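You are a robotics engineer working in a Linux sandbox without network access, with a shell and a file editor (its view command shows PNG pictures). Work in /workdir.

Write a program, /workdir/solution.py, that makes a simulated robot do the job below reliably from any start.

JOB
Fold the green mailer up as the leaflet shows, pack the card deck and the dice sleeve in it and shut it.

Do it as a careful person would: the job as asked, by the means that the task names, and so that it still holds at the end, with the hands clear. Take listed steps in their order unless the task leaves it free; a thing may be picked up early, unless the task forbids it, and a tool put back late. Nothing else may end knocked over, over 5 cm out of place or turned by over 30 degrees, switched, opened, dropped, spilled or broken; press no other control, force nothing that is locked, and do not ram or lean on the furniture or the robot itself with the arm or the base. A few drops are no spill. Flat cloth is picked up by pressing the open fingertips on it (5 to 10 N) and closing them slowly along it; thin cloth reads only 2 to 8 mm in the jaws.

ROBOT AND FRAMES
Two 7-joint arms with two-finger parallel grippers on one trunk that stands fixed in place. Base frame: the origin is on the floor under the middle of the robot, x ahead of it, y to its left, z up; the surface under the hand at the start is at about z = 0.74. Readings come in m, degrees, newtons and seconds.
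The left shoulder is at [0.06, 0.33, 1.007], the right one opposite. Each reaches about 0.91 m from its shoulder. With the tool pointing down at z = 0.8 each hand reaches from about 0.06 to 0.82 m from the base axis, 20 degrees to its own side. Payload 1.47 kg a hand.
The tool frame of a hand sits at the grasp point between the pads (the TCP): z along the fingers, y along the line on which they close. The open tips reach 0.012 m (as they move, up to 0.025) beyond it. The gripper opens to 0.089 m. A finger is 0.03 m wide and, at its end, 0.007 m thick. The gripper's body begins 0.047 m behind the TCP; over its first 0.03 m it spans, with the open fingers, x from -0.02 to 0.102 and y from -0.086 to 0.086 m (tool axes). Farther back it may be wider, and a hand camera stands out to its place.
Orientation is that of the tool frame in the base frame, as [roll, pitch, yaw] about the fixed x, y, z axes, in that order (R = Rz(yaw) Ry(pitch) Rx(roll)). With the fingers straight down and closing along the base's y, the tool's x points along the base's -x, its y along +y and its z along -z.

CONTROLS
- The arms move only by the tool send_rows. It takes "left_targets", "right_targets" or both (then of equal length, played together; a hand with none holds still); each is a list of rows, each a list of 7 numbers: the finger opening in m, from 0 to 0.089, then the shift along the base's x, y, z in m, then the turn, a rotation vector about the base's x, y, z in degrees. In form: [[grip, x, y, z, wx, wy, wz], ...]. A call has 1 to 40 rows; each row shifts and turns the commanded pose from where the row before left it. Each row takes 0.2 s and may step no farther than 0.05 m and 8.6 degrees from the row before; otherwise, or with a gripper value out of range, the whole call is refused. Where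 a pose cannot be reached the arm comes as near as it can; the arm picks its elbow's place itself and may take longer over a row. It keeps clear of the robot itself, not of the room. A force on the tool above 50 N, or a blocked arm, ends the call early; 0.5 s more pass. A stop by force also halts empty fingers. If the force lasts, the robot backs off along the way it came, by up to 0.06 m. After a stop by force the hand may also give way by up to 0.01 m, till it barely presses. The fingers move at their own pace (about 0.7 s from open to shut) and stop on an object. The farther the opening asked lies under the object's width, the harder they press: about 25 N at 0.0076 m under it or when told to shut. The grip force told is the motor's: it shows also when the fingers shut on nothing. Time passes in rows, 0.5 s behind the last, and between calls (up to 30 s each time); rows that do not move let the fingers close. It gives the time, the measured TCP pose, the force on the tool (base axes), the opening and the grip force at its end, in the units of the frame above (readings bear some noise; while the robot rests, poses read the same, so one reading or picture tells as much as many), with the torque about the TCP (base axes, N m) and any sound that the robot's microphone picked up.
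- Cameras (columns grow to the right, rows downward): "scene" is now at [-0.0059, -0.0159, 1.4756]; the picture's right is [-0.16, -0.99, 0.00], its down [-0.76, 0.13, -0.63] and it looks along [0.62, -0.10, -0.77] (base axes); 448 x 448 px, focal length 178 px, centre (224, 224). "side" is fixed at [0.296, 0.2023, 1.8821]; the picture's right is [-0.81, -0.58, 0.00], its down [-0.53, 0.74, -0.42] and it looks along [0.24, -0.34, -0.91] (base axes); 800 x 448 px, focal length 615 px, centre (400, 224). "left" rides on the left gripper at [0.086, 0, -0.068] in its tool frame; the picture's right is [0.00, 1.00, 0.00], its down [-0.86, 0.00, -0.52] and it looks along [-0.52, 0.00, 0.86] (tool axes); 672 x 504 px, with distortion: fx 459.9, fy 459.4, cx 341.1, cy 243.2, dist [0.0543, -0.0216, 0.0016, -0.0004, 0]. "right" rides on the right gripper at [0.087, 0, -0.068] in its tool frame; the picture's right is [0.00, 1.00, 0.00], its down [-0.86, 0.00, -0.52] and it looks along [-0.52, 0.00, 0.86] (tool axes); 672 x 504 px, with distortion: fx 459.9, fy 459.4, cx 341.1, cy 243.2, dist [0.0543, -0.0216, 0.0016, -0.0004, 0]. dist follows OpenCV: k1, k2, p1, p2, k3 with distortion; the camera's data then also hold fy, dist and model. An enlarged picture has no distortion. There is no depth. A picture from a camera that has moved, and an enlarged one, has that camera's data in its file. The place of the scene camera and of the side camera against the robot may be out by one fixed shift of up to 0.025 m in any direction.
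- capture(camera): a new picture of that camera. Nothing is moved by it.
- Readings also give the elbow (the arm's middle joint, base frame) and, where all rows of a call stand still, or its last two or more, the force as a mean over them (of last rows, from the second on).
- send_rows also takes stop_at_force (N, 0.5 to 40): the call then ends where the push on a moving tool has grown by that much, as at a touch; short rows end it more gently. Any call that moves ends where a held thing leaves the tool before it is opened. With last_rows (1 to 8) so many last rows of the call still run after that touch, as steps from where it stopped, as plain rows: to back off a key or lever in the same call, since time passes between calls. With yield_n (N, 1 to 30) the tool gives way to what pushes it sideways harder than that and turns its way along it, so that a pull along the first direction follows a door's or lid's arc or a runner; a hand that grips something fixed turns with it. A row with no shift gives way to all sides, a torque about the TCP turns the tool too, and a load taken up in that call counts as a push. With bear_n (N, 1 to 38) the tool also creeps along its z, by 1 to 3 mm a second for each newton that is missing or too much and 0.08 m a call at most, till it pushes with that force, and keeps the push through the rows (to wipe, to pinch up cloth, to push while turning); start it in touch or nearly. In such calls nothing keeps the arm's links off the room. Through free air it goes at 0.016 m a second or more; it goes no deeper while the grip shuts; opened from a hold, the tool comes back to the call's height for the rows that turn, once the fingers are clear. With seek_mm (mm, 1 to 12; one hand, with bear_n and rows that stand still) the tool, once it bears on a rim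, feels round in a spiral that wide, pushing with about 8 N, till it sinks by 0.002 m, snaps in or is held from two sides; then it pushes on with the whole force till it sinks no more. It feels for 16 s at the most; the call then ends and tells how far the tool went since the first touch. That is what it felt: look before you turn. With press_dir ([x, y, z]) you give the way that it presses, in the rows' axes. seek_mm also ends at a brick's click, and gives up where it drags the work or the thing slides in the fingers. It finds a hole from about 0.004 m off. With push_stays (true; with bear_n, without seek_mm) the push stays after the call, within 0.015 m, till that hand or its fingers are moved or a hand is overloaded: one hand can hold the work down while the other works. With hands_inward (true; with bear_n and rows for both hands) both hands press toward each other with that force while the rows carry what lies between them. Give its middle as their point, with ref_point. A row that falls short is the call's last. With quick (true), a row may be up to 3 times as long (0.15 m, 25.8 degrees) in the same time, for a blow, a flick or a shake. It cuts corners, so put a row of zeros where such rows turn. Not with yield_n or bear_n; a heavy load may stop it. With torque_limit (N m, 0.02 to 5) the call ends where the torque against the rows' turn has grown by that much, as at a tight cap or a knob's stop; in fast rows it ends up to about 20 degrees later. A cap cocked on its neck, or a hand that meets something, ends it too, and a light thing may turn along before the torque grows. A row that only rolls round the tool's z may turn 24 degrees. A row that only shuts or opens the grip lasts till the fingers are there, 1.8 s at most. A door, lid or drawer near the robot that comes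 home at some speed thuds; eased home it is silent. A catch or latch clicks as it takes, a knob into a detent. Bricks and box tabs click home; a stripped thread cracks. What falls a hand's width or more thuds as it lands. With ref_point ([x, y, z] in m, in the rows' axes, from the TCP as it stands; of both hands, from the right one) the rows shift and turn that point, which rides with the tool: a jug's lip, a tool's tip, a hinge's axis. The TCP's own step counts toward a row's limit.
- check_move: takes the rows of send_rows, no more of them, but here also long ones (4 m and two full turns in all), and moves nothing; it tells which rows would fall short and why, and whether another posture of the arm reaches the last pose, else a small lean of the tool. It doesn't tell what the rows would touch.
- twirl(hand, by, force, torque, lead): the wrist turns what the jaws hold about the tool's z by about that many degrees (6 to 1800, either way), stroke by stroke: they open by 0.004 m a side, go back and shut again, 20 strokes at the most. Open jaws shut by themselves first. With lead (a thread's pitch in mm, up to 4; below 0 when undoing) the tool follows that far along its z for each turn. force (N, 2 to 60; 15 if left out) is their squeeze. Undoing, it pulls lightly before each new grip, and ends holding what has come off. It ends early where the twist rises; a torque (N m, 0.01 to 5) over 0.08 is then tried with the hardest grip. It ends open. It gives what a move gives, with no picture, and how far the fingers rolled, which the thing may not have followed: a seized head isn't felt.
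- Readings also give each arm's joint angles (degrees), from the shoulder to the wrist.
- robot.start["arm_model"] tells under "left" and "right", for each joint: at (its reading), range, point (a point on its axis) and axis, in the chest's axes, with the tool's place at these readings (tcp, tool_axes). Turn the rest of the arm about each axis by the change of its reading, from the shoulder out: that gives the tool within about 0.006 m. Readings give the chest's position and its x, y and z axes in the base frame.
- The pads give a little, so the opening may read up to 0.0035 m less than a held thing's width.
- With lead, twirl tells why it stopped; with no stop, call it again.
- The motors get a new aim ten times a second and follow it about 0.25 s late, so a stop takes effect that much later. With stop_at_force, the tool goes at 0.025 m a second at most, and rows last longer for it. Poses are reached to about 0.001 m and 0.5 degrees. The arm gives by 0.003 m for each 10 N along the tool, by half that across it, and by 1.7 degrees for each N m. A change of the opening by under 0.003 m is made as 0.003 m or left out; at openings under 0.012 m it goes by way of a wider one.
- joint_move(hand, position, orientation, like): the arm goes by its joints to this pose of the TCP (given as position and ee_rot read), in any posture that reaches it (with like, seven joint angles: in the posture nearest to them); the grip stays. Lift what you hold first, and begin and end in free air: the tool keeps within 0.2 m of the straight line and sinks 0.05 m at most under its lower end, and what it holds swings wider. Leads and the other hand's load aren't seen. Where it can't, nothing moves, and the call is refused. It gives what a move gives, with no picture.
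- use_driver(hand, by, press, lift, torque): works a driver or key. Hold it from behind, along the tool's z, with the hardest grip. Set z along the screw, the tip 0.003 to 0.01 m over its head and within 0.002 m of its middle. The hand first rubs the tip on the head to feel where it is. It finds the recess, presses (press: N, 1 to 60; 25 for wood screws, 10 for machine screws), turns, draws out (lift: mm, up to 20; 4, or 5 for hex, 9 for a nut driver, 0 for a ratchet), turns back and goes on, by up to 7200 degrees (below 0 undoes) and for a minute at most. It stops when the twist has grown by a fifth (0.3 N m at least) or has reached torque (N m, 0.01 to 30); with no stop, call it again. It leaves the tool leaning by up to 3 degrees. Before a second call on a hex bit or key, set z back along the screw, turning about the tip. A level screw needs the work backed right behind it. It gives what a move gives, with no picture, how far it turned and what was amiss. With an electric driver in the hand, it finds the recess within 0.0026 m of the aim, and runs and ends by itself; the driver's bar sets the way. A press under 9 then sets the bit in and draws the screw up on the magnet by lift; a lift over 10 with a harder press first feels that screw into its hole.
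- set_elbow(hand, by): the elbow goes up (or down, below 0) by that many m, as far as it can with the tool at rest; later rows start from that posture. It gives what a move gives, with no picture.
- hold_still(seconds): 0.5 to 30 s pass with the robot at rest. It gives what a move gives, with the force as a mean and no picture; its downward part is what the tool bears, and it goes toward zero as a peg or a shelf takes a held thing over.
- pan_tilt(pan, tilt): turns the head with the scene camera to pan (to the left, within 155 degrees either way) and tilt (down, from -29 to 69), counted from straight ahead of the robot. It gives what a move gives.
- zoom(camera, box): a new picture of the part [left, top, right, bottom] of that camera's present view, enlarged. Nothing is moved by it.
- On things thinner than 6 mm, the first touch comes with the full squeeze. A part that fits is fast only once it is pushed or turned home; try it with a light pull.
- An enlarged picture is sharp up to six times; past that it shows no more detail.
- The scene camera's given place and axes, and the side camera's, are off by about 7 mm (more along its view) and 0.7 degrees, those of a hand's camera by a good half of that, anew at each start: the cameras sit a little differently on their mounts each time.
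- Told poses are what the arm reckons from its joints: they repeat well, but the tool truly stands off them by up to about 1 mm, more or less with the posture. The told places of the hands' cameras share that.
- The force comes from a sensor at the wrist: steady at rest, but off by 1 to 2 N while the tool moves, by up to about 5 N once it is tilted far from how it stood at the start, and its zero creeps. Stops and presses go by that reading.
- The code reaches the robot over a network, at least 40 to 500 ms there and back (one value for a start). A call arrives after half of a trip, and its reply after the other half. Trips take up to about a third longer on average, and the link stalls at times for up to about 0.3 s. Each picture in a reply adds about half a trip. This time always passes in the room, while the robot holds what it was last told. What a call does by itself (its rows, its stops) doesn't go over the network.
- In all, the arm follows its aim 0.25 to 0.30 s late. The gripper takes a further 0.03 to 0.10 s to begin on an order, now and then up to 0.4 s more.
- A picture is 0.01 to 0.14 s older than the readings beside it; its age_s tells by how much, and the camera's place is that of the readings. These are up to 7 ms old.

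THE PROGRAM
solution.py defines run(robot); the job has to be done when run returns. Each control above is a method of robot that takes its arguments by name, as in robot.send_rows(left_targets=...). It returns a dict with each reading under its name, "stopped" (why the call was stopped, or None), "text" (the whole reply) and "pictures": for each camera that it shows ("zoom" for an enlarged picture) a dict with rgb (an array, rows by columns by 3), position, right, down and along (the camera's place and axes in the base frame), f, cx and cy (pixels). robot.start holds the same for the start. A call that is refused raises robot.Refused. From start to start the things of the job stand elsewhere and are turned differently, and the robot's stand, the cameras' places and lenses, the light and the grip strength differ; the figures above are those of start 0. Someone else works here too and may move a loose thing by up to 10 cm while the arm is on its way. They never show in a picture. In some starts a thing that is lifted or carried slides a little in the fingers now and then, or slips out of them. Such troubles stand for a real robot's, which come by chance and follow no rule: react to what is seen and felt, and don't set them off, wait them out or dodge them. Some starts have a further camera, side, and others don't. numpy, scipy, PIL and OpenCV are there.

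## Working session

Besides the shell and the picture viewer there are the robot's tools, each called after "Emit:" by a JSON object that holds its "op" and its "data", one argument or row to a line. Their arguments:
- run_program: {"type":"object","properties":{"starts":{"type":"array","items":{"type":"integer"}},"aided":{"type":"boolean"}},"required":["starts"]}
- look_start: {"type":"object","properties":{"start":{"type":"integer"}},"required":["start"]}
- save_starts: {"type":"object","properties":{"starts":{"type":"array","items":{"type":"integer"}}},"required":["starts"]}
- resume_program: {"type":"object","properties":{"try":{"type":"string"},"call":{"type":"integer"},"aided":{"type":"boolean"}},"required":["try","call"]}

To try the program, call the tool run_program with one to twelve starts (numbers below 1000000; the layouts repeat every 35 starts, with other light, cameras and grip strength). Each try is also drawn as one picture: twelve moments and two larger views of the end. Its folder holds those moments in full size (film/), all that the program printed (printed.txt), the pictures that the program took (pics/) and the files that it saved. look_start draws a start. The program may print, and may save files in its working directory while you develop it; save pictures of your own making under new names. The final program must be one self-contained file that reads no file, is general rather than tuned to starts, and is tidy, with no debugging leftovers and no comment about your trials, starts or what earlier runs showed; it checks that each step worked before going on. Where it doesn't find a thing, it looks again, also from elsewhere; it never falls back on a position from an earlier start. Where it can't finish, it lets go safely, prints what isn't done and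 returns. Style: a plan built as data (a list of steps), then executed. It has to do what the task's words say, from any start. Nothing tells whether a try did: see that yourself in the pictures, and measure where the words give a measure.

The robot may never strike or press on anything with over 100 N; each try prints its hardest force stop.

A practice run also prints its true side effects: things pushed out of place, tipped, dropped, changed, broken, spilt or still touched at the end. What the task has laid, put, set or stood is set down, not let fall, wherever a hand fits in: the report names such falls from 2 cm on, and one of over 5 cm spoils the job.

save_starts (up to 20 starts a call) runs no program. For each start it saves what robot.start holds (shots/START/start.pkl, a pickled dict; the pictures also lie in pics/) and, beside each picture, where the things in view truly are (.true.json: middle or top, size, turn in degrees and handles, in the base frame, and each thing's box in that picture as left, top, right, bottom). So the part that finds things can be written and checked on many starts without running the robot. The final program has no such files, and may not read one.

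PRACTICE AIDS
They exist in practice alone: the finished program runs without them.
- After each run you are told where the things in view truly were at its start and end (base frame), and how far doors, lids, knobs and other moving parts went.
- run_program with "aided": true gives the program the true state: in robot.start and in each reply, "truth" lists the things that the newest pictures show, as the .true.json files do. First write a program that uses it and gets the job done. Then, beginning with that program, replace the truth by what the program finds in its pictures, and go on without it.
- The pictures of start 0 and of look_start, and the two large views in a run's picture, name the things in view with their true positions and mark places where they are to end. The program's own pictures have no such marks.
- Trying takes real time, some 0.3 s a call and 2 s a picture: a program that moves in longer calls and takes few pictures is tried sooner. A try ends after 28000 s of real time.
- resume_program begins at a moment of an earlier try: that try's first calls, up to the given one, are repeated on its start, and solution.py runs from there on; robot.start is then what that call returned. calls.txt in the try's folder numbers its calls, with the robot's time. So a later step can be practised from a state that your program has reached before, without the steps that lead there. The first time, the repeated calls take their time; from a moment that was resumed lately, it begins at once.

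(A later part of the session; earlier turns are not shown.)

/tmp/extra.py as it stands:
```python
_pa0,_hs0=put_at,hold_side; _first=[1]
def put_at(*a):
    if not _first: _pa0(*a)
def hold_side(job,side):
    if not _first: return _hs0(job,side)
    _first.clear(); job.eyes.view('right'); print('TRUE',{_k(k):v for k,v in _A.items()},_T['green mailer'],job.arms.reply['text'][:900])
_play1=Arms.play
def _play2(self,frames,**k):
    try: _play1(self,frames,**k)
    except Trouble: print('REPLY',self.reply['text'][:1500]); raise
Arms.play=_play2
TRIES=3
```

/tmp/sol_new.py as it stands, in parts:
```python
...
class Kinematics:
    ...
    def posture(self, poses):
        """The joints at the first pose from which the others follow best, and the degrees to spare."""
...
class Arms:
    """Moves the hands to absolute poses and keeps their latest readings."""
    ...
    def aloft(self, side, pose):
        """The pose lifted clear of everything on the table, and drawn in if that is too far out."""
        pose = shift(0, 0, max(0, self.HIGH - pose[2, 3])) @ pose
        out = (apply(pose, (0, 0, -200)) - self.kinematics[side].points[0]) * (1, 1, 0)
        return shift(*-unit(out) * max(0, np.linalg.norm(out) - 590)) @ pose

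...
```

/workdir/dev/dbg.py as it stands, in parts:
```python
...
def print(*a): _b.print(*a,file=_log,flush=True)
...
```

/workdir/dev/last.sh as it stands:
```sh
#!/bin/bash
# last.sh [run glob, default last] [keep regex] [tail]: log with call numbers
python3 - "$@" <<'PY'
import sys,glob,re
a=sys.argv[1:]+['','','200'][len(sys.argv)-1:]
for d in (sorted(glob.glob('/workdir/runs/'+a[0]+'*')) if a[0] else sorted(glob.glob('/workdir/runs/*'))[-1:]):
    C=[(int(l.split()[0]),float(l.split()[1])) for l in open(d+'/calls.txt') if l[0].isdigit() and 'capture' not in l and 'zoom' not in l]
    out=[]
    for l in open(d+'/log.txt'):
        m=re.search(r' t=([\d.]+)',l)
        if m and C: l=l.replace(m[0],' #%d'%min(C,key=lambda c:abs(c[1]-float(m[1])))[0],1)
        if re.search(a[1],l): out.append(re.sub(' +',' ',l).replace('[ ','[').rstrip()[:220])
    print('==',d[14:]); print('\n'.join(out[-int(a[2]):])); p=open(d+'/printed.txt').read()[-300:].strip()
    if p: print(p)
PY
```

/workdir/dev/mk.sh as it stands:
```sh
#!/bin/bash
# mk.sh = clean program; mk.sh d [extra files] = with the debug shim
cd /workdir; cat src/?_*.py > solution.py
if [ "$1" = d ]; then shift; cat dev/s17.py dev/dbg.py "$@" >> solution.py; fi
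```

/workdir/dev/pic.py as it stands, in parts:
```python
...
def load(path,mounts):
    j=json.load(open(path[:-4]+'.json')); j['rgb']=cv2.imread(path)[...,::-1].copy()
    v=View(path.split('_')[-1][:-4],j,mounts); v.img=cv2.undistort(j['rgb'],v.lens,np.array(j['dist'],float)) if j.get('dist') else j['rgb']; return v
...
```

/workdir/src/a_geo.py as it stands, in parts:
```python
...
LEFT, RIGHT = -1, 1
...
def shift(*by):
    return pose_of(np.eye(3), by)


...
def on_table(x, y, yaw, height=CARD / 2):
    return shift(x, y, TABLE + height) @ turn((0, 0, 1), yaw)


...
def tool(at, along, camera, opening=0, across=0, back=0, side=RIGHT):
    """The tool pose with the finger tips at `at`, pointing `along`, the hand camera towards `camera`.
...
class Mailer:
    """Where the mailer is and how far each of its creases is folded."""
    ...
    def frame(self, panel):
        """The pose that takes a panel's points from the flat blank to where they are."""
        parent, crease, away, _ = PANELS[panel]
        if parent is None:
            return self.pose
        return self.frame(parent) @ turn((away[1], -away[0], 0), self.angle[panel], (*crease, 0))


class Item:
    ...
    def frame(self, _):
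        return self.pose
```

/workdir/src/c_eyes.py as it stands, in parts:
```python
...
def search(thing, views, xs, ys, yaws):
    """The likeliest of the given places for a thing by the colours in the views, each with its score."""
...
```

```bash
cd /workdir; dev/last.sh 069_start209 'roll_side' 200 | sed -n 1,36p | grep -E "look|hold_side" | cut -c1-150 | sed -e 's/<roll_side:[0-9]*//'; cat > /tmp/hs.py <<'E'
import glob,re
for d in sorted(glob.glob('/workdir/runs/0[56]*')):
    try: L=open(d+'/log.txt').read().split('\n')
    except: continue
    try: i=[k for k,l in enumerate(L) if l.startswith('STEP 9')][0]
    except: continue
    L=L[i:]; o=[]
    def db(l): m=re.search(r'dbox=(\S+)',l); return m[1] if m else '?'
    def ang(l): return ' '.join(re.findall(r'(?:ba|fr|be[LR])=\d+',l))
    for tag,pat in(('sw',r'swing.*raise_back'),('pin',r'pinch.*raise_back'),('gl',r'glide.*raise_back'),('hold',r'^pinch\S*<hold_side'),('tip',r'glide\S*<curl_flap')):
        ls=[l for l in L[:60] if re.search(pat,l)]
        if ls: l=ls[0] if tag in('sw','tip') else ls[min(2,len(ls)-1)] if tag!='gl' else ls[0]; o.append(f'{tag} {db(l)} {ang(l)}')
    print(d[14:],' | '.join(o).replace('-0','0'))
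E
python3 /tmp/hs.py | grep -E "^0(5[236]|6[0279])" | cut -c1-170
```

```text
 look roll_side:1103 v38 q=0.91 err=-0.8,0.2,-0.1 fr=89/88 ba=65/64
swing:402<hold_side #258 |l e=0,0,-1 F=0,0,0 g=31.7 dbox=1,-0,0,0 ba=64
swing:402<raise_back<hold_side #262 |r e=-1,0,0 F=0,0,0 g=24.4 dbox=1,-0,0,0 ba=64
raise_back:869<hold_side #263 |r e=-1,0,0 F=0,0,0 g=24.4 dbox=1,-0,0,0 ba=64
pinch:683<raise_back<hold_side #264 |r e=-1,0,0 F=0,0,0 g=15.6 dbox=1,-0,0,0 ba=64
pinch:683<raise_back<hold_side #265 |r e=-1,0,0 F=0,0,0 g=7.3 dbox=1,-0,0,0 ba=64
pinch:684<raise_back<hold_side #266 |r e=-1,0,0 F=0,0,0 g=2.0 dbox=1,-0,0,-1 ba=64
glide:707<raise_back<hold_side #267 |r e=0,0,-1 F=0,0,0 g=2.0 dbox=4,1,0,-2 fr=87
hold_side #268 |l e=0,0,0 F=0,0,0 g=31.7 dbox=4,1,0,-2 fr=87
hold_side #269 |l e=0,0,0 F=0,0,0 g=31.7 dbox=4,1,0,-2 fr=87
pinch:683<hold_side #270 |l e=0,0,0 F=0,0,0 g=16.1 dbox=4,1,0,-2 fr=87
pinch:683<hold_side #271 |l e=0,0,0 F=0,0,0 g=7.7 dbox=4,1,0,-2 fr=87
pinch:684<hold_side #272 |l e=0,0,-1 F=-2,0,0 g=2.4 dbox=4,1,0,-2 fr=87
let_go:691<hold_side #273 |r e=-1,1,-1 F=0,0,0 g=27.9 dbox=7,2,0,0 fr=87
let_go:693<hold_side #274 |r e=-1,0,-1 F=0,0,0 g=27.9 dbox=7,2,0,0 fr=87
 look roll_side:1105 v40 q=0.97 err=-0.4,-1.6,0.5 fr=90/87 ba=91/90
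052_start0 sw -1,1,0,0 beR=83 beL=84 ba=65 | pin 0,0,0,0 beR=84 ba=65 beL=84 | gl 1,2,0,-1 beR=83 fr=87 | hold 0,0,0,0 beR=84 ba=65 beL=84
052_start12 sw 0,1,0,0 beR=83 beL=84 ba=66 | pin 1,0,0,0 beR=84 ba=66 beL=84 | gl 3,3,0,-1 beR=82 fr=87 | hold 1,0,0,0 beR=84 ba=66 beL=84
052_start13 sw 1,0,0,0 beR=85 beL=84 ba=64 | pin 1,1,0,-1 beR=86 ba=64 beL=84 | gl 3,3,0,-2 beR=84 fr=87 | hold 1,1,0,-1 beR=86 ba=64 beL=84
052_start14 sw 0,0,0,0 beR=83 beL=83 ba=64 | pin 0,0,0,0 beR=84 ba=64 beL=83 | gl 1,2,0,-1 beR=82 fr=87 | hold 0,0,0,0 beR=84 ba=64 beL=83
052_start15 sw 0,0,0,1 beR=84 beL=84 ba=65 | pin 1,-1,0,0 beR=86 ba=65 beL=84 | gl 2,1,0,-1 beR=84 fr=87 | hold 1,-1,0,0 beR=86 ba=65 beL=84
052_start16 sw 0,-1,0,0 beR=85 beL=84 ba=66 | pin 0,0,0,-1 ba=66 beL=84 | gl 2,1,0,-2 beR=87 fr=87 | hold 0,0,0,-1 ba=66 beL=84
052_start2 sw 0,-1,0,0 beR=84 beL=85 ba=64 | pin 0,-1,0,0 beR=84 ba=64 beL=85 | gl 0,1,0,0 beR=83 fr=87 | hold 0,-1,0,0 beR=84 ba=64 beL=85
052_start4 sw -1,0,0,0 beR=85 beL=85 ba=65 | pin -1,0,0,0 beR=86 ba=65 beL=85 | gl 2,2,0,-2 beR=84 fr=87 | hold -1,0,0,0 beR=86 ba=65 beL=85
053_start1 sw 2,0,0,0 beR=84 beL=85 ba=65 | pin 1,1,0,0 beR=84 ba=65 beL=85 | gl 4,3,0,-2 beR=82 fr=87 | hold 1,1,0,0 beR=84 ba=65 beL=85 | tip 1,0,2,-1 
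053_start11 sw -1,0,0,0 beR=84 beL=84 ba=65 | pin 0,-1,0,0 beR=86 ba=65 beL=84 | gl 2,2,0,-2 beR=84 fr=87 | hold 0,-1,0,0 beR=86 ba=65 beL=84 | tip -2,0,0,1 fr=87
053_start12 sw 1,0,0,0 beR=83 beL=84 ba=64 | pin 1,0,0,0 beR=84 ba=64 beL=83 | gl 3,2,0,-2 beR=82 fr=87 | hold 1,0,0,0 beR=84 ba=64 beL=83 | tip 1,1,1,-1 fr=87
053_start16 sw 0,0,0,0 beR=85 beL=85 ba=65 | pin 1,-1,0,0 beR=86 ba=65 beL=85 | gl 4,4,0,-3 beR=84 fr=87 | hold 1,-1,0,0 beR=86 ba=65 beL=85 | tip 0,1,1,1 
053_start17 sw 1,1,0,0 beR=84 beL=84 ba=66 | pin 1,2,0,0 beR=86 ba=66 beL=84 fr=87 | gl 2,3,0,-1 beR=85 fr=87 | hold 1,2,0,0 beR=86 ba=66 beL=84 fr=87 | tip 1,1,1,0 fr=87
053_start18 sw 1,0,0,0 beR=84 beL=84 ba=64 | pin 1,0,0,0 beR=84 ba=64 beL=84 | gl 1,1,0,0 beR=83 fr=87 | hold 1,0,0,0 beR=84 ba=64 beL=84 | tip 0,1,0,-1 fr=87
053_start19 sw 0,0,0,0 beR=85 beL=84 ba=65 | pin 0,0,0,0 beR=86 ba=65 beL=84 | gl 2,1,0,-1 beR=84 fr=87 | hold 0,0,0,0 beR=86 ba=65 beL=84 | tip 0,-1,1,0 fr=87
053_start4 sw 0,0,0,0 beR=85 beL=84 ba=65 | pin 0,0,0,0 beR=84 ba=65 beL=84 | gl 1,1,0,-1 beR=83 fr=87 | hold 0,0,0,0 beR=84 ba=65 beL=84 | tip -1,0,1,0 fr=87
056_start38 sw 1,0,0,0 beR=85 beL=84 ba=65 | pin 1,-1,0,0 beR=86 ba=65 beL=84 | gl 3,1,0,-1 beR=85 fr=87 | hold 1,-1,0,0 beR=86 ba=65 beL=84 | tip 1,0,1,0 fr=87
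056_start40 sw 1,0,0,1 beR=84 beL=84 ba=65 | pin 1,0,0,1 beR=84 ba=65 beL=84 | gl 2,2,0,-1 beR=83 fr=87 | hold 1,0,0,1 beR=84 ba=65 beL=84 | tip 1,1,1,0 fr=87
056_start41 sw 1,-1,0,0 beR=83 beL=84 ba=63 | pin 0,1,0,0 beR=83 ba=63 beL=84 | gl 1,1,0,-1 beR=83 fr=87 | hold 0,1,0,0 beR=83 ba=63 beL=84 | tip 2,0,1,-1 fr=87
056_start42 sw 0,0,0,0 beR=83 beL=85 ba=64 | pin 0,0,0,0 beR=83 ba=64 beL=85 | gl 2,1,0,-1 beR=83 fr=87 | hold 0,0,0,0 beR=83 ba=64 beL=85 | tip 0,1,1,-1 fr=87
056_start43 sw -1,0,0,0 beR=83 beL=84 ba=64 | pin -1,0,0,0 beR=84 ba=64 beL=84 | gl 0,2,0,-2 beR=82 fr=87 | hold -1,0,0,0 beR=84 ba=64 beL=84 | tip 0,0,2,-1 fr=87
056_start44 sw 0,0,0,0 beR=83 beL=84 ba=64 | pin -1,0,0,0 beR=84 ba=64 beL=84 | gl 2,2,0,-2 beR=82 fr=87 | hold -1,0,0,0 beR=84 ba=64 beL=84 | tip 0,0,1,0 fr=87
056_start45 sw 0,1,0,-1 beR=83 beL=84 ba=64 | pin 0,1,0,-1 beR=85 ba=64 beL=84 | gl 1,3,0,-2 beR=84 fr=87 | hold 0,1,0,-1 beR=85 ba=64 beL=84 | tip 0,1,1,0 
056_start70 sw 1,-2,0,0 beR=85 beL=83 ba=65 | pin 1,-1,0,-1 beR=86 ba=65 beL=83 | gl 2,1,0,-2 beR=84 fr=87 | hold 1,-1,0,-1 beR=86 ba=65 beL=83 | tip 1,0,0,0 fr=87
056_start74 sw 0,0,0,0 beR=83 beL=83 ba=64 | pin 0,1,0,0 beR=84 ba=64 beL=83 | gl 3,3,0,-2 beR=82 fr=87 | hold 0,1,0,0 beR=84 ba=64 beL=83 | tip 1,0,1,0 
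056_start83 sw 0,1,0,0 beR=84 beL=85 ba=65 | pin 0,0,0,0 beR=86 ba=65 beL=85 | gl 2,3,0,-2 beR=84 fr=87 | hold 0,0,0,0 beR=86 ba=65 beL=85 | tip 0,1,1,0 
060_start106 sw 0,-1,0,0 beR=84 beL=83 ba=66 | pin 1,-1,0,0 beR=86 ba=66 beL=83 | gl 6,5,0,-5  | hold 1,-1,0,0 beR=86 ba=66 beL=83 | tip 0,-1,0,0 
060_start107 sw 1,0,0,0 beR=84 beL=84 ba=64 | pin 0,1,0,0 beR=86 ba=64 beL=84 | gl 5,7,0,-4  | hold 0,1,0,0 beR=86 ba=64 beL=84 | tip 2,0,1,-1 fr=87
060_start108 sw -1,0,0,0 beR=85 beL=84 ba=65 | pin 0,1,0,-1 beR=86 ba=65 beL=84 | gl 3,4,0,-3 beR=93 fr=87 | hold 0,1,0,-1 beR=86 ba=65 beL=84 | tip -1,0,1,0 
060_start110 sw 0,-1,0,0 beR=86 beL=84 ba=68 | pin 0,-1,0,0 beR=86 ba=68 beL=84 | gl 6,5,0,-5 fr=87 | hold 0,-1,0,0 beR=86 ba=68 beL=84 | tip -1,0,0,1 fr=87
060_start111 sw 1,1,0,0 beR=83 beL=83 ba=64 | pin 1,0,0,0 beR=84 ba=64 beL=83 | gl 5,5,0,-4 fr=87 | hold 1,0,0,0 beR=84 ba=64 beL=83 | tip 0,1,2,0 
060_start112 sw -1,0,0,0 beR=83 beL=84 ba=64 | pin -1,0,0,0 beR=84 ba=64 beL=84 | gl 3,6,0,-4 fr=87 | hold -1,0,0,0 beR=84 ba=64 beL=84 | tip -1,0,1,0 
060_start113 sw -1,-1,0,0 beR=84 beL=84 ba=64 | pin -1,0,0,0 beR=86 ba=64 beL=84 | gl 3,5,0,-3 fr=87 | hold -1,0,0,0 beR=86 ba=64 beL=84 | tip 0,0,1,0 
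060_start114 sw 0,0,0,0 beR=85 beL=84 ba=65 | pin 0,1,0,0 beR=86 ba=65 beL=84 | gl 5,7,0,-4 fr=87 | hold 0,1,0,0 beR=86 ba=65 beL=84 | tip -1,-1,2,0 
062_start141 sw 1,0,0,0 beL=93 ba=63 | pin 0,1,0,0 ba=63 beL=93 | gl 0,0,0,1 beR=93 | hold 0,1,0,0 ba=63 beL=93 | tip 1,1,0,-1 fr=87
062_start142 sw 1,1,0,0 beL=93 ba=64 | pin 1,1,0,0 ba=64 beL=93 fr=87 | gl 2,1,0,0 fr=87 | hold 1,1,0,0 ba=64 beL=93 fr=87 | tip 1,0,1,-1 fr=87
062_start144 sw 1,0,0,0 beR=93 beL=93 ba=62 | pin 1,1,0,0 beR=94 ba=63 beL=93 | gl 2,1,0,0 beR=93 fr=87 | hold 1,1,0,0 beR=94 ba=63 beL=93 | tip 1,0,1,-1 fr=87
062_start146 sw -1,-1,0,0 beL=93 ba=63 | pin -1,-1,0,0 ba=63 beL=93 | gl 1,-1,0,-1 fr=87 | hold -1,-1,0,0 ba=63 beL=93 | tip -1,0,1,0 fr=87
062_start149 sw -1,0,0,1 beR=93 ba=63 fr=87 | pin 1,-1,0,0 ba=63 fr=87 | gl 1,-1,0,0 fr=87 | hold 1,-1,0,0 ba=63 fr=87 | tip -1,1,1,1 fr=87
062_start151 sw 0,0,0,0 beL=93 ba=63 | pin 0,1,0,0 ba=63 beL=93 fr=87 | gl 0,0,0,0 fr=87 | hold 0,1,0,0 ba=63 beL=93 fr=87 | tip -1,1,0,0 fr=87
062_start152 sw 2,2,0,1 beL=93 ba=63 | pin 4,1,0,0 ba=63 beL=93 | gl 3,0,0,0 fr=87 | hold 4,1,0,0 ba=63 beL=93 | tip 2,2,0,1 fr=87
062_start156 sw 0,0,0,0 beL=93 ba=62 | pin 1,-1,0,0 beR=94 ba=62 beL=93 | gl 0,-1,0,0 beR=94 fr=87 | hold 1,-1,0,0 beR=94 ba=62 beL=93 | tip 0,0,1,0 fr=87
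062_start157 sw -1,1,0,0 beR=93 beL=93 ba=63 | pin -1,0,0,0 beR=94 ba=63 beL=93 | gl 1,2,0,-2 beR=93 fr=87 | hold -1,0,0,0 beR=94 ba=63 beL=93 | tip -1,0,0,1 fr=87
062_start159 sw 0,0,0,1 ba=64 fr=87 | pin 1,0,0,1 ba=64 fr=87 | gl 3,2,0,-1 fr=87 | hold 1,0,0,1 ba=64 fr=87 | tip 0,1,1,0 fr=87
067_start30 sw -1,-1,0,0 ba=63 | pin -1,-1,0,0 ba=63 | gl 0,-2,0,-1 fr=87 | hold -1,-1,0,0 ba=63 | tip 0,1,1,0 fr=87
067_start32 sw 1,0,0,0 beL=93 ba=64 | pin 1,0,0,0 ba=64 beL=93 | gl 2,1,0,-1 fr=87 | hold 1,0,0,0 ba=64 beL=93 | tip 0,0,0,0 fr=87
067_start34 sw -1,-1,0,0 ba=62 | pin -1,-1,0,0 ba=62 | gl 0,1,0,-1 fr=87 | hold -1,-1,0,0 ba=62 | tip 0,0,1,0 fr=87
067_start4 sw -1,0,0,0 beR=94 beL=93 ba=64 | pin 0,0,0,-1 beR=93 ba=64 beL=93 | gl 1,1,0,-2 beR=93 fr=87 | hold 0,0,0,-1 beR=93 ba=64 beL=93 | tip 0,1,0,0 fr=87
067_start67 sw 1,0,0,0 ba=64 | pin 2,1,0,0 ba=64 | gl 4,2,0,-2 fr=87 | hold 2,1,0,0 ba=64 | tip 0,1,1,0 
067_start9 sw 0,1,0,0 beR=93 ba=62 | pin 0,2,0,0 beR=94 ba=62 | gl 1,2,0,-1 beR=93 fr=87 | hold 0,2,0,0 beR=94 ba=62 | tip -2,1,0,0 fr=87
069_start205 sw 0,0,0,0 beL=93 ba=63 | pin 0,-1,0,0 ba=63 beL=93 | gl 2,2,0,-2 fr=87 | hold 0,-1,0,0 ba=63 beL=93 | tip 0,0,1,0 fr=87
069_start209 sw 1,0,0,0 ba=64 | pin 1,0,0,-1 ba=64 | gl 4,1,0,-2 fr=87 | hold 1,0,0,-1 ba=64 | tip 1,2,1,0 fr=87
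```

```bash
cd /workdir; rm -f /tmp/extra.py; cat > solution.py <<'E'
import numpy as np
from scipy.spatial.transform import Rotation
def run(robot):
    s=robot.start
    print({k:v for k,v in s.items() if 'reach' in k or k in('stopped',)})
    for h in('left','right'): print(h,s[h+'_position'],s[h+'_ee_rot'],s[h+'_joint angles'],s[h+'_elbow'])
    z=Rotation.from_euler('xyz',s['right_ee_rot'],degrees=True).as_matrix()[:,2]
    for name,d in(('back',-z*.07),('up',np.array([0,0,.1])),('out',np.array([0,-.1,0]))):
        r=robot.check_move(right_targets=[[.024,*(d/3).tolist(),0,0,0]]*3); print(name,r['text'][:500])
E
grep -n -A75 "capture" runs/068_start205/calls.txt | awk -F'[-:]' '{print $2}' | awk '$1>=335 && $1<=400' | sort -n -u | awk '{printf "%s:%s:%s ", $1,$2,substr($4,1,4)}'
```

```text
335:736.4:capt 336:737.6:send 337:739.4:send 338:740.9:send 339:742.4:send 340:743.9:send 341:744.1:capt 342:746.4:send 343:748.5:join 344:750.2:send 345:751.5:send 346:754.6:send 347:755.9:send 348:757.2:send 349:761.3:send 350:764.2:send 351:767.0:send 352:768.9:send 353:772.2:send 354:774.5:send 355:776.0:send 356:777.3:send 357:779.6:send 358:781.3:send 359:782.8:send 360:785.3:send 361:786.9:send 362:788.2:send 363:790.7:send 364:792.2:send 365:793.5:send 366:794.8:send 367:796.1:send 368:797.5:send 369:799.0:send 370:800.3:send 371:801.6:send 372:802.9:send 373:804.2:send 374:805.4:send 375:806.5:send 376:807.6:send 377:808.6:send 378:809.8:send 379:811.1:send 380:812.2:send 381:813.7:send 382:815.0:send 383:816.7:send 384:821.8:join 385:823.4:send 386:826.6:join 387:827.9:join 388:829.9:send 389:830.0:capt 390:832.2:join 391:834.9:send 392:835.1:capt 393:837.9:send 394:843.4:join 395:844.9:send 396:845.1:capt 397:846.3:send 398:848.0:send 399:849.5:send 400:851.0:send 
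```

Emit:
{"op": "resume_program", "data": {
  "try": "068_start209",
  "call": 346,
  "aided": true
}}

```text
start 209: the program ran to its end; ended at 770 s after 3 calls; force stops 0; side effects: none; picture: runs/071_start209/film.png
truly, at the start (base frame, m): green mailer middle [0.464, -0.162, 0.741], turned -106.0 degrees; card deck middle [0.508, 0.196, 0.749], turned -178.0 degrees; green mailer inside top [0.468, -0.163, 0.742], turned -106.0 degrees; dice sleeve middle [0.627, -0.363, 0.752], turned -30.0 degrees; green mailer right inner wall middle [0.411, -0.343, 0.741], turned to 0.0 degrees (shut 90.0, open 0.0); green mailer right wall top middle [0.42, -0.311, 0.741], turned to 0.0 degrees (shut 90.0, open 0.0); green mailer right outer wall middle [0.43, -0.279, 0.741], turned to -0.0 degrees (shut 90.0, open 0.0); green mailer right back ear middle [0.512, -0.293, 0.741], turned to 0.0 degrees (shut 90.0, open 0.0); green mailer right front ear middle [0.353, -0.246, 0.741], turned to -0.0 degrees (shut 90.0, open 0.0); green mailer right lid wing middle [0.596, -0.311, 0.741], turned to -0.0 degrees (shut 90.0, open 0.0); green mailer back wall middle [0.545, -0.186, 0.741], turned to -0.0 degrees (shut 90.0, open 0.0); green mailer front wall middle [0.383, -0.138, 0.741], turned to 0.0 degrees (shut 90.0, open 0.0); green mailer left front ear middle [0.416, -0.031, 0.741], turned to -0.0 degrees (shut 90.0, open 0.0); green mailer left inner wall middle [0.516, 0.019, 0.741], turned to -0.0 degrees (shut 90.0, open 0.0); green mailer left wall top middle [0.507, -0.013, 0.741], turned to -0.0 degrees (shut 90.0, open 0.0); green mailer left outer wall middle [0.498, -0.045, 0.741], turned to -0.0 degrees (shut 90.0, open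 0.0)
truly, at the end (base frame, m): green mailer middle [0.513, -0.061, 0.741], turned -67.0 degrees; card deck middle [0.47, 0.41, 0.749], turned -177.0 degrees; green mailer inside top [0.517, -0.06, 0.742], turned -67.0 degrees; dice sleeve middle [0.462, -0.448, 0.751], turned -31.0 degrees; green mailer left lid wing middle [0.546, 0.067, 0.853], turned to 1.2 degrees (shut 90.0, open 0.0); green mailer right lid wing middle [0.627, -0.128, 0.853], turned to 0.1 degrees (shut 90.0, open 0.0); green mailer lid middle [0.587, -0.031, 0.852], turned to -0.4 degrees (shut 90.0, open 0.0); green mailer left back ear middle [0.514, 0.034, 0.775], turned to 90.7 degrees (shut 90.0, open 0.0); green mailer tuck flap middle [0.604, -0.024, 0.93], turned to -0.0 degrees (shut 90.0, open 0.0); green mailer left front ear middle [0.45, 0.008, 0.772], turned to 90.5 degrees (shut 90.0, open 0.0); green mailer left outer wall middle [0.466, 0.051, 0.741], turned to 0.3 degrees (shut 90.0, open 0.0); green mailer front wall middle [0.462, -0.083, 0.772], turned to 86.4 degrees (shut 90.0, open 0.0); green mailer back wall middle [0.569, -0.038, 0.771], turned to 76.8 degrees (shut 90.0, open 0.0); green mailer left wall top middle [0.453, 0.082, 0.741], turned to 1.0 degrees (shut 90.0, open 0.0); green mailer right inner wall middle [0.556, -0.165, 0.82], turned to 32.7 degrees (shut 90.0, open 0.0); green mailer left inner wall middle [0.441, 0.112, 0.743], turned to 1.1 degrees (shut 90.0, open 0.0)
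truly, parts that move: green mailer right inner wall turns from 90 (shut) to 0 (open) degrees: 0 at the start, 0 to 65.9 on the way, 32.7 at the end; green mailer right wall top turns from 90 (shut) to 0 (open) degrees: 0 at the start, 0 to 71.1 on the way, 39.1 at the end; green mailer right outer wall turns from 90 (shut) to 0 (open) degrees: -0 at the start, -0.1 to 94.7 on the way, 51.8 at the end; green mailer right back ear turns from 90 (shut) to 0 (open) degrees: 0 at the start, 0 to 112 on the way, 90.9 at the end; green mailer right front ear turns from 90 (shut) to 0 (open) degrees: -0 at the start, -0 to 168.4 on the way, 96.5 at the end; green mailer right lid wing turns from 90 (shut) to 0 (open) degrees: -0 at the start, -0 to 0.1 on the way, 0.1 at the end; green mailer back wall turns from 90 (shut) to 0 (open) degrees: -0 at the start, -0 to 91.1 on the way, 76.8 at the end; green mailer front wall turns from 90 (shut) to 0 (open) degrees: 0 at the start, 0 to 87.1 on the way, 86.4 at the end
{'stopped': None, 'right hand out of reach, approached as far as the arm can': 'row 5 (row 5: the arm is stretched; short by 0.039 m and 0.0 degrees)'}
left [0.4822, 0.0201, 0.894] [179.9, 8.1, -159.7] [29.7, 12.1, 9.4, 115.7, -11.9, 48.8, -113.3] [0.1529, 0.267, 1.283]
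right [0.6555, -0.1358, 0.9545] [-137.2, -55.9, 72.9] [-10.3, 80.6, 62.3, 19.6, 2.8, 111.9, -75.7] [0.3571, -0.337, 1.031]
back right hand would fall short: row 1, 2, 3 (row 1: the arm is stretched; short by 0.022 m and 0.0 degrees; no clear posture reaches the last pose from here; it does with the tool turned by [15.0, -5.0, -26.0] degrees about the base axes)
up right hand would fall short: row 1, 2, 3 (row 1: the arm is stretched; short by 0.012 m and 0.0 degrees; no clear posture reaches the last pose from here; it does with the tool turned by [7.0, -2.0, -13.0] degrees about the base axes)
out right hand would fall short: row 2, 3 (row 2: the arm is stretched; short by 0.033 m and 0.0 degrees; no clear posture reaches the last pose from here; it does with the tool turned by [-2.0, -8.0, -12.0] degrees about the base axes)
```

```bash
cd /workdir; dev/mk.sh; cmp solution.py dev/final_v2.py && echo restored
```

```text
restored
```

```bash
cd /workdir; cat > /tmp/wg.py <<'E'
from solution import *
import pickle
st=pickle.load(open('/workdir/shots/17/start.pkl','rb'))
class R: start=st
arms=Arms(R); K=arms.kinematics[RIGHT]
def margin(x,y,yaw,back,uv,along,cam,app):
    def grip(b,above):
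        m=Mailer(on_table(x,y,yaw),{'back':b}); return m.frame(('wing',RIGHT))@tool(np.r_[uv,0]+above,along,cam)
    g=grip(back,np.array(app)); return round(K.posture([arms.aloft(RIGHT,g),g,grip(back,0),grip(91,0),grip(91,0)@shift(0,0,-70)])[1])
for uv,along,cam,app in(((105,175),(-1,-.5,0),(0,1,0),(0,70,0)),((105,175),(-1,-.5,0),(0,1,0),(45,22,0)),((110,170),(-1,-.2,0),(0,1,0),(45,9,0)),((110,165),(-1,0,0),(0,1,0),(45,0,0)),((110,180),(-1,-1,0),(0,1,0),(30,30,0))):
    print(uv,along,app)
    for x,y,yaw in((510,-70,-68),(530,-70,-62),(490,-70,-68),(470,-70,-68),(510,-70,-80),(490,-90,-80)): print('   ',(x,y,yaw),[margin(x,y,yaw,b,uv,along,cam,app) for b in(60,66,77)])
E
dev/py /tmp/wg.py
```

```text
(105, 175) (-1, -0.5, 0) (0, 70, 0)
    (510, -70, -68) [-620, -374, 24]
    (530, -70, -62) [-1028, -751, -233]
    (490, -70, -68) [-377, -123, 34]
    (470, -70, -68) [-212, 12, 36]
    (510, -70, -80) [-3, 29, 37]
    (490, -90, -80) [21, 35, 35]
(105, 175) (-1, -0.5, 0) (45, 22, 0)
    (510, -70, -68) [-527, -357, 16]
    (530, -70, -62) [-1027, -843, -388]
    (490, -70, -68) [-354, -147, 29]
    (470, -70, -68) [-211, 9, 36]
    (510, -70, -80) [14, 31, 38]
    (490, -90, -80) [27, 35, 35]
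(110, 170) (-1, -0.2, 0) (45, 9, 0)
    (510, -70, -68) [-347, -230, 14]
    (530, -70, -62) [-894, -667, -420]
    (490, -70, -68) [-178, -11, 29]
    (470, -70, -68) [1, 22, 33]
    (510, -70, -80) [30, 32, 32]
    (490, -90, -80) [30, 30, 30]
(110, 165) (-1, 0, 0) (45, 0, 0)
    (510, -70, -68) [-236, -131, 12]
    (530, -70, -62) [-700, -666, -459]
    (490, -70, -68) [-9, 14, 28]
    (470, -70, -68) [22, 29, 32]
    (510, -70, -80) [29, 29, 29]
    (490, -90, -80) [30, 30, 30]
(110, 180) (-1, -1, 0) (30, 30, 0)
    (510, -70, -68) [-775, -428, 21]
    (530, -70, -62) [-1255, -901, -292]
    (490, -70, -68) [-586, -292, 33]
    (470, -70, -68) [-394, -81, 43]
    (510, -70, -80) [-168, 19, 46]
    (490, -90, -80) [-3, 31, 46]
```

```bash
cd /workdir && wc -l src/*.py && ls dev
```

```text
  224 src/a_geo.py
  179 src/b_arms.py
  257 src/c_eyes.py
  152 src/d_job.py
  670 src/e_steps.py
   61 src/f_run.py
 1543 total
core.py
dbg.py
dry.py
e1.py
ends.py
final_v1.py
final_v2.py
geo.py
grid.py
last.sh
lib0.py
many.sh
mk.sh
mres.py
opt_ear.py
pic.py
py
replay.py
res.sh
s17.py
sheet.py
st.py
sub.py
tv.py
vis.py
vw.py
x_again.py
x_dice.py
x_drop.py
x_watch.py
```

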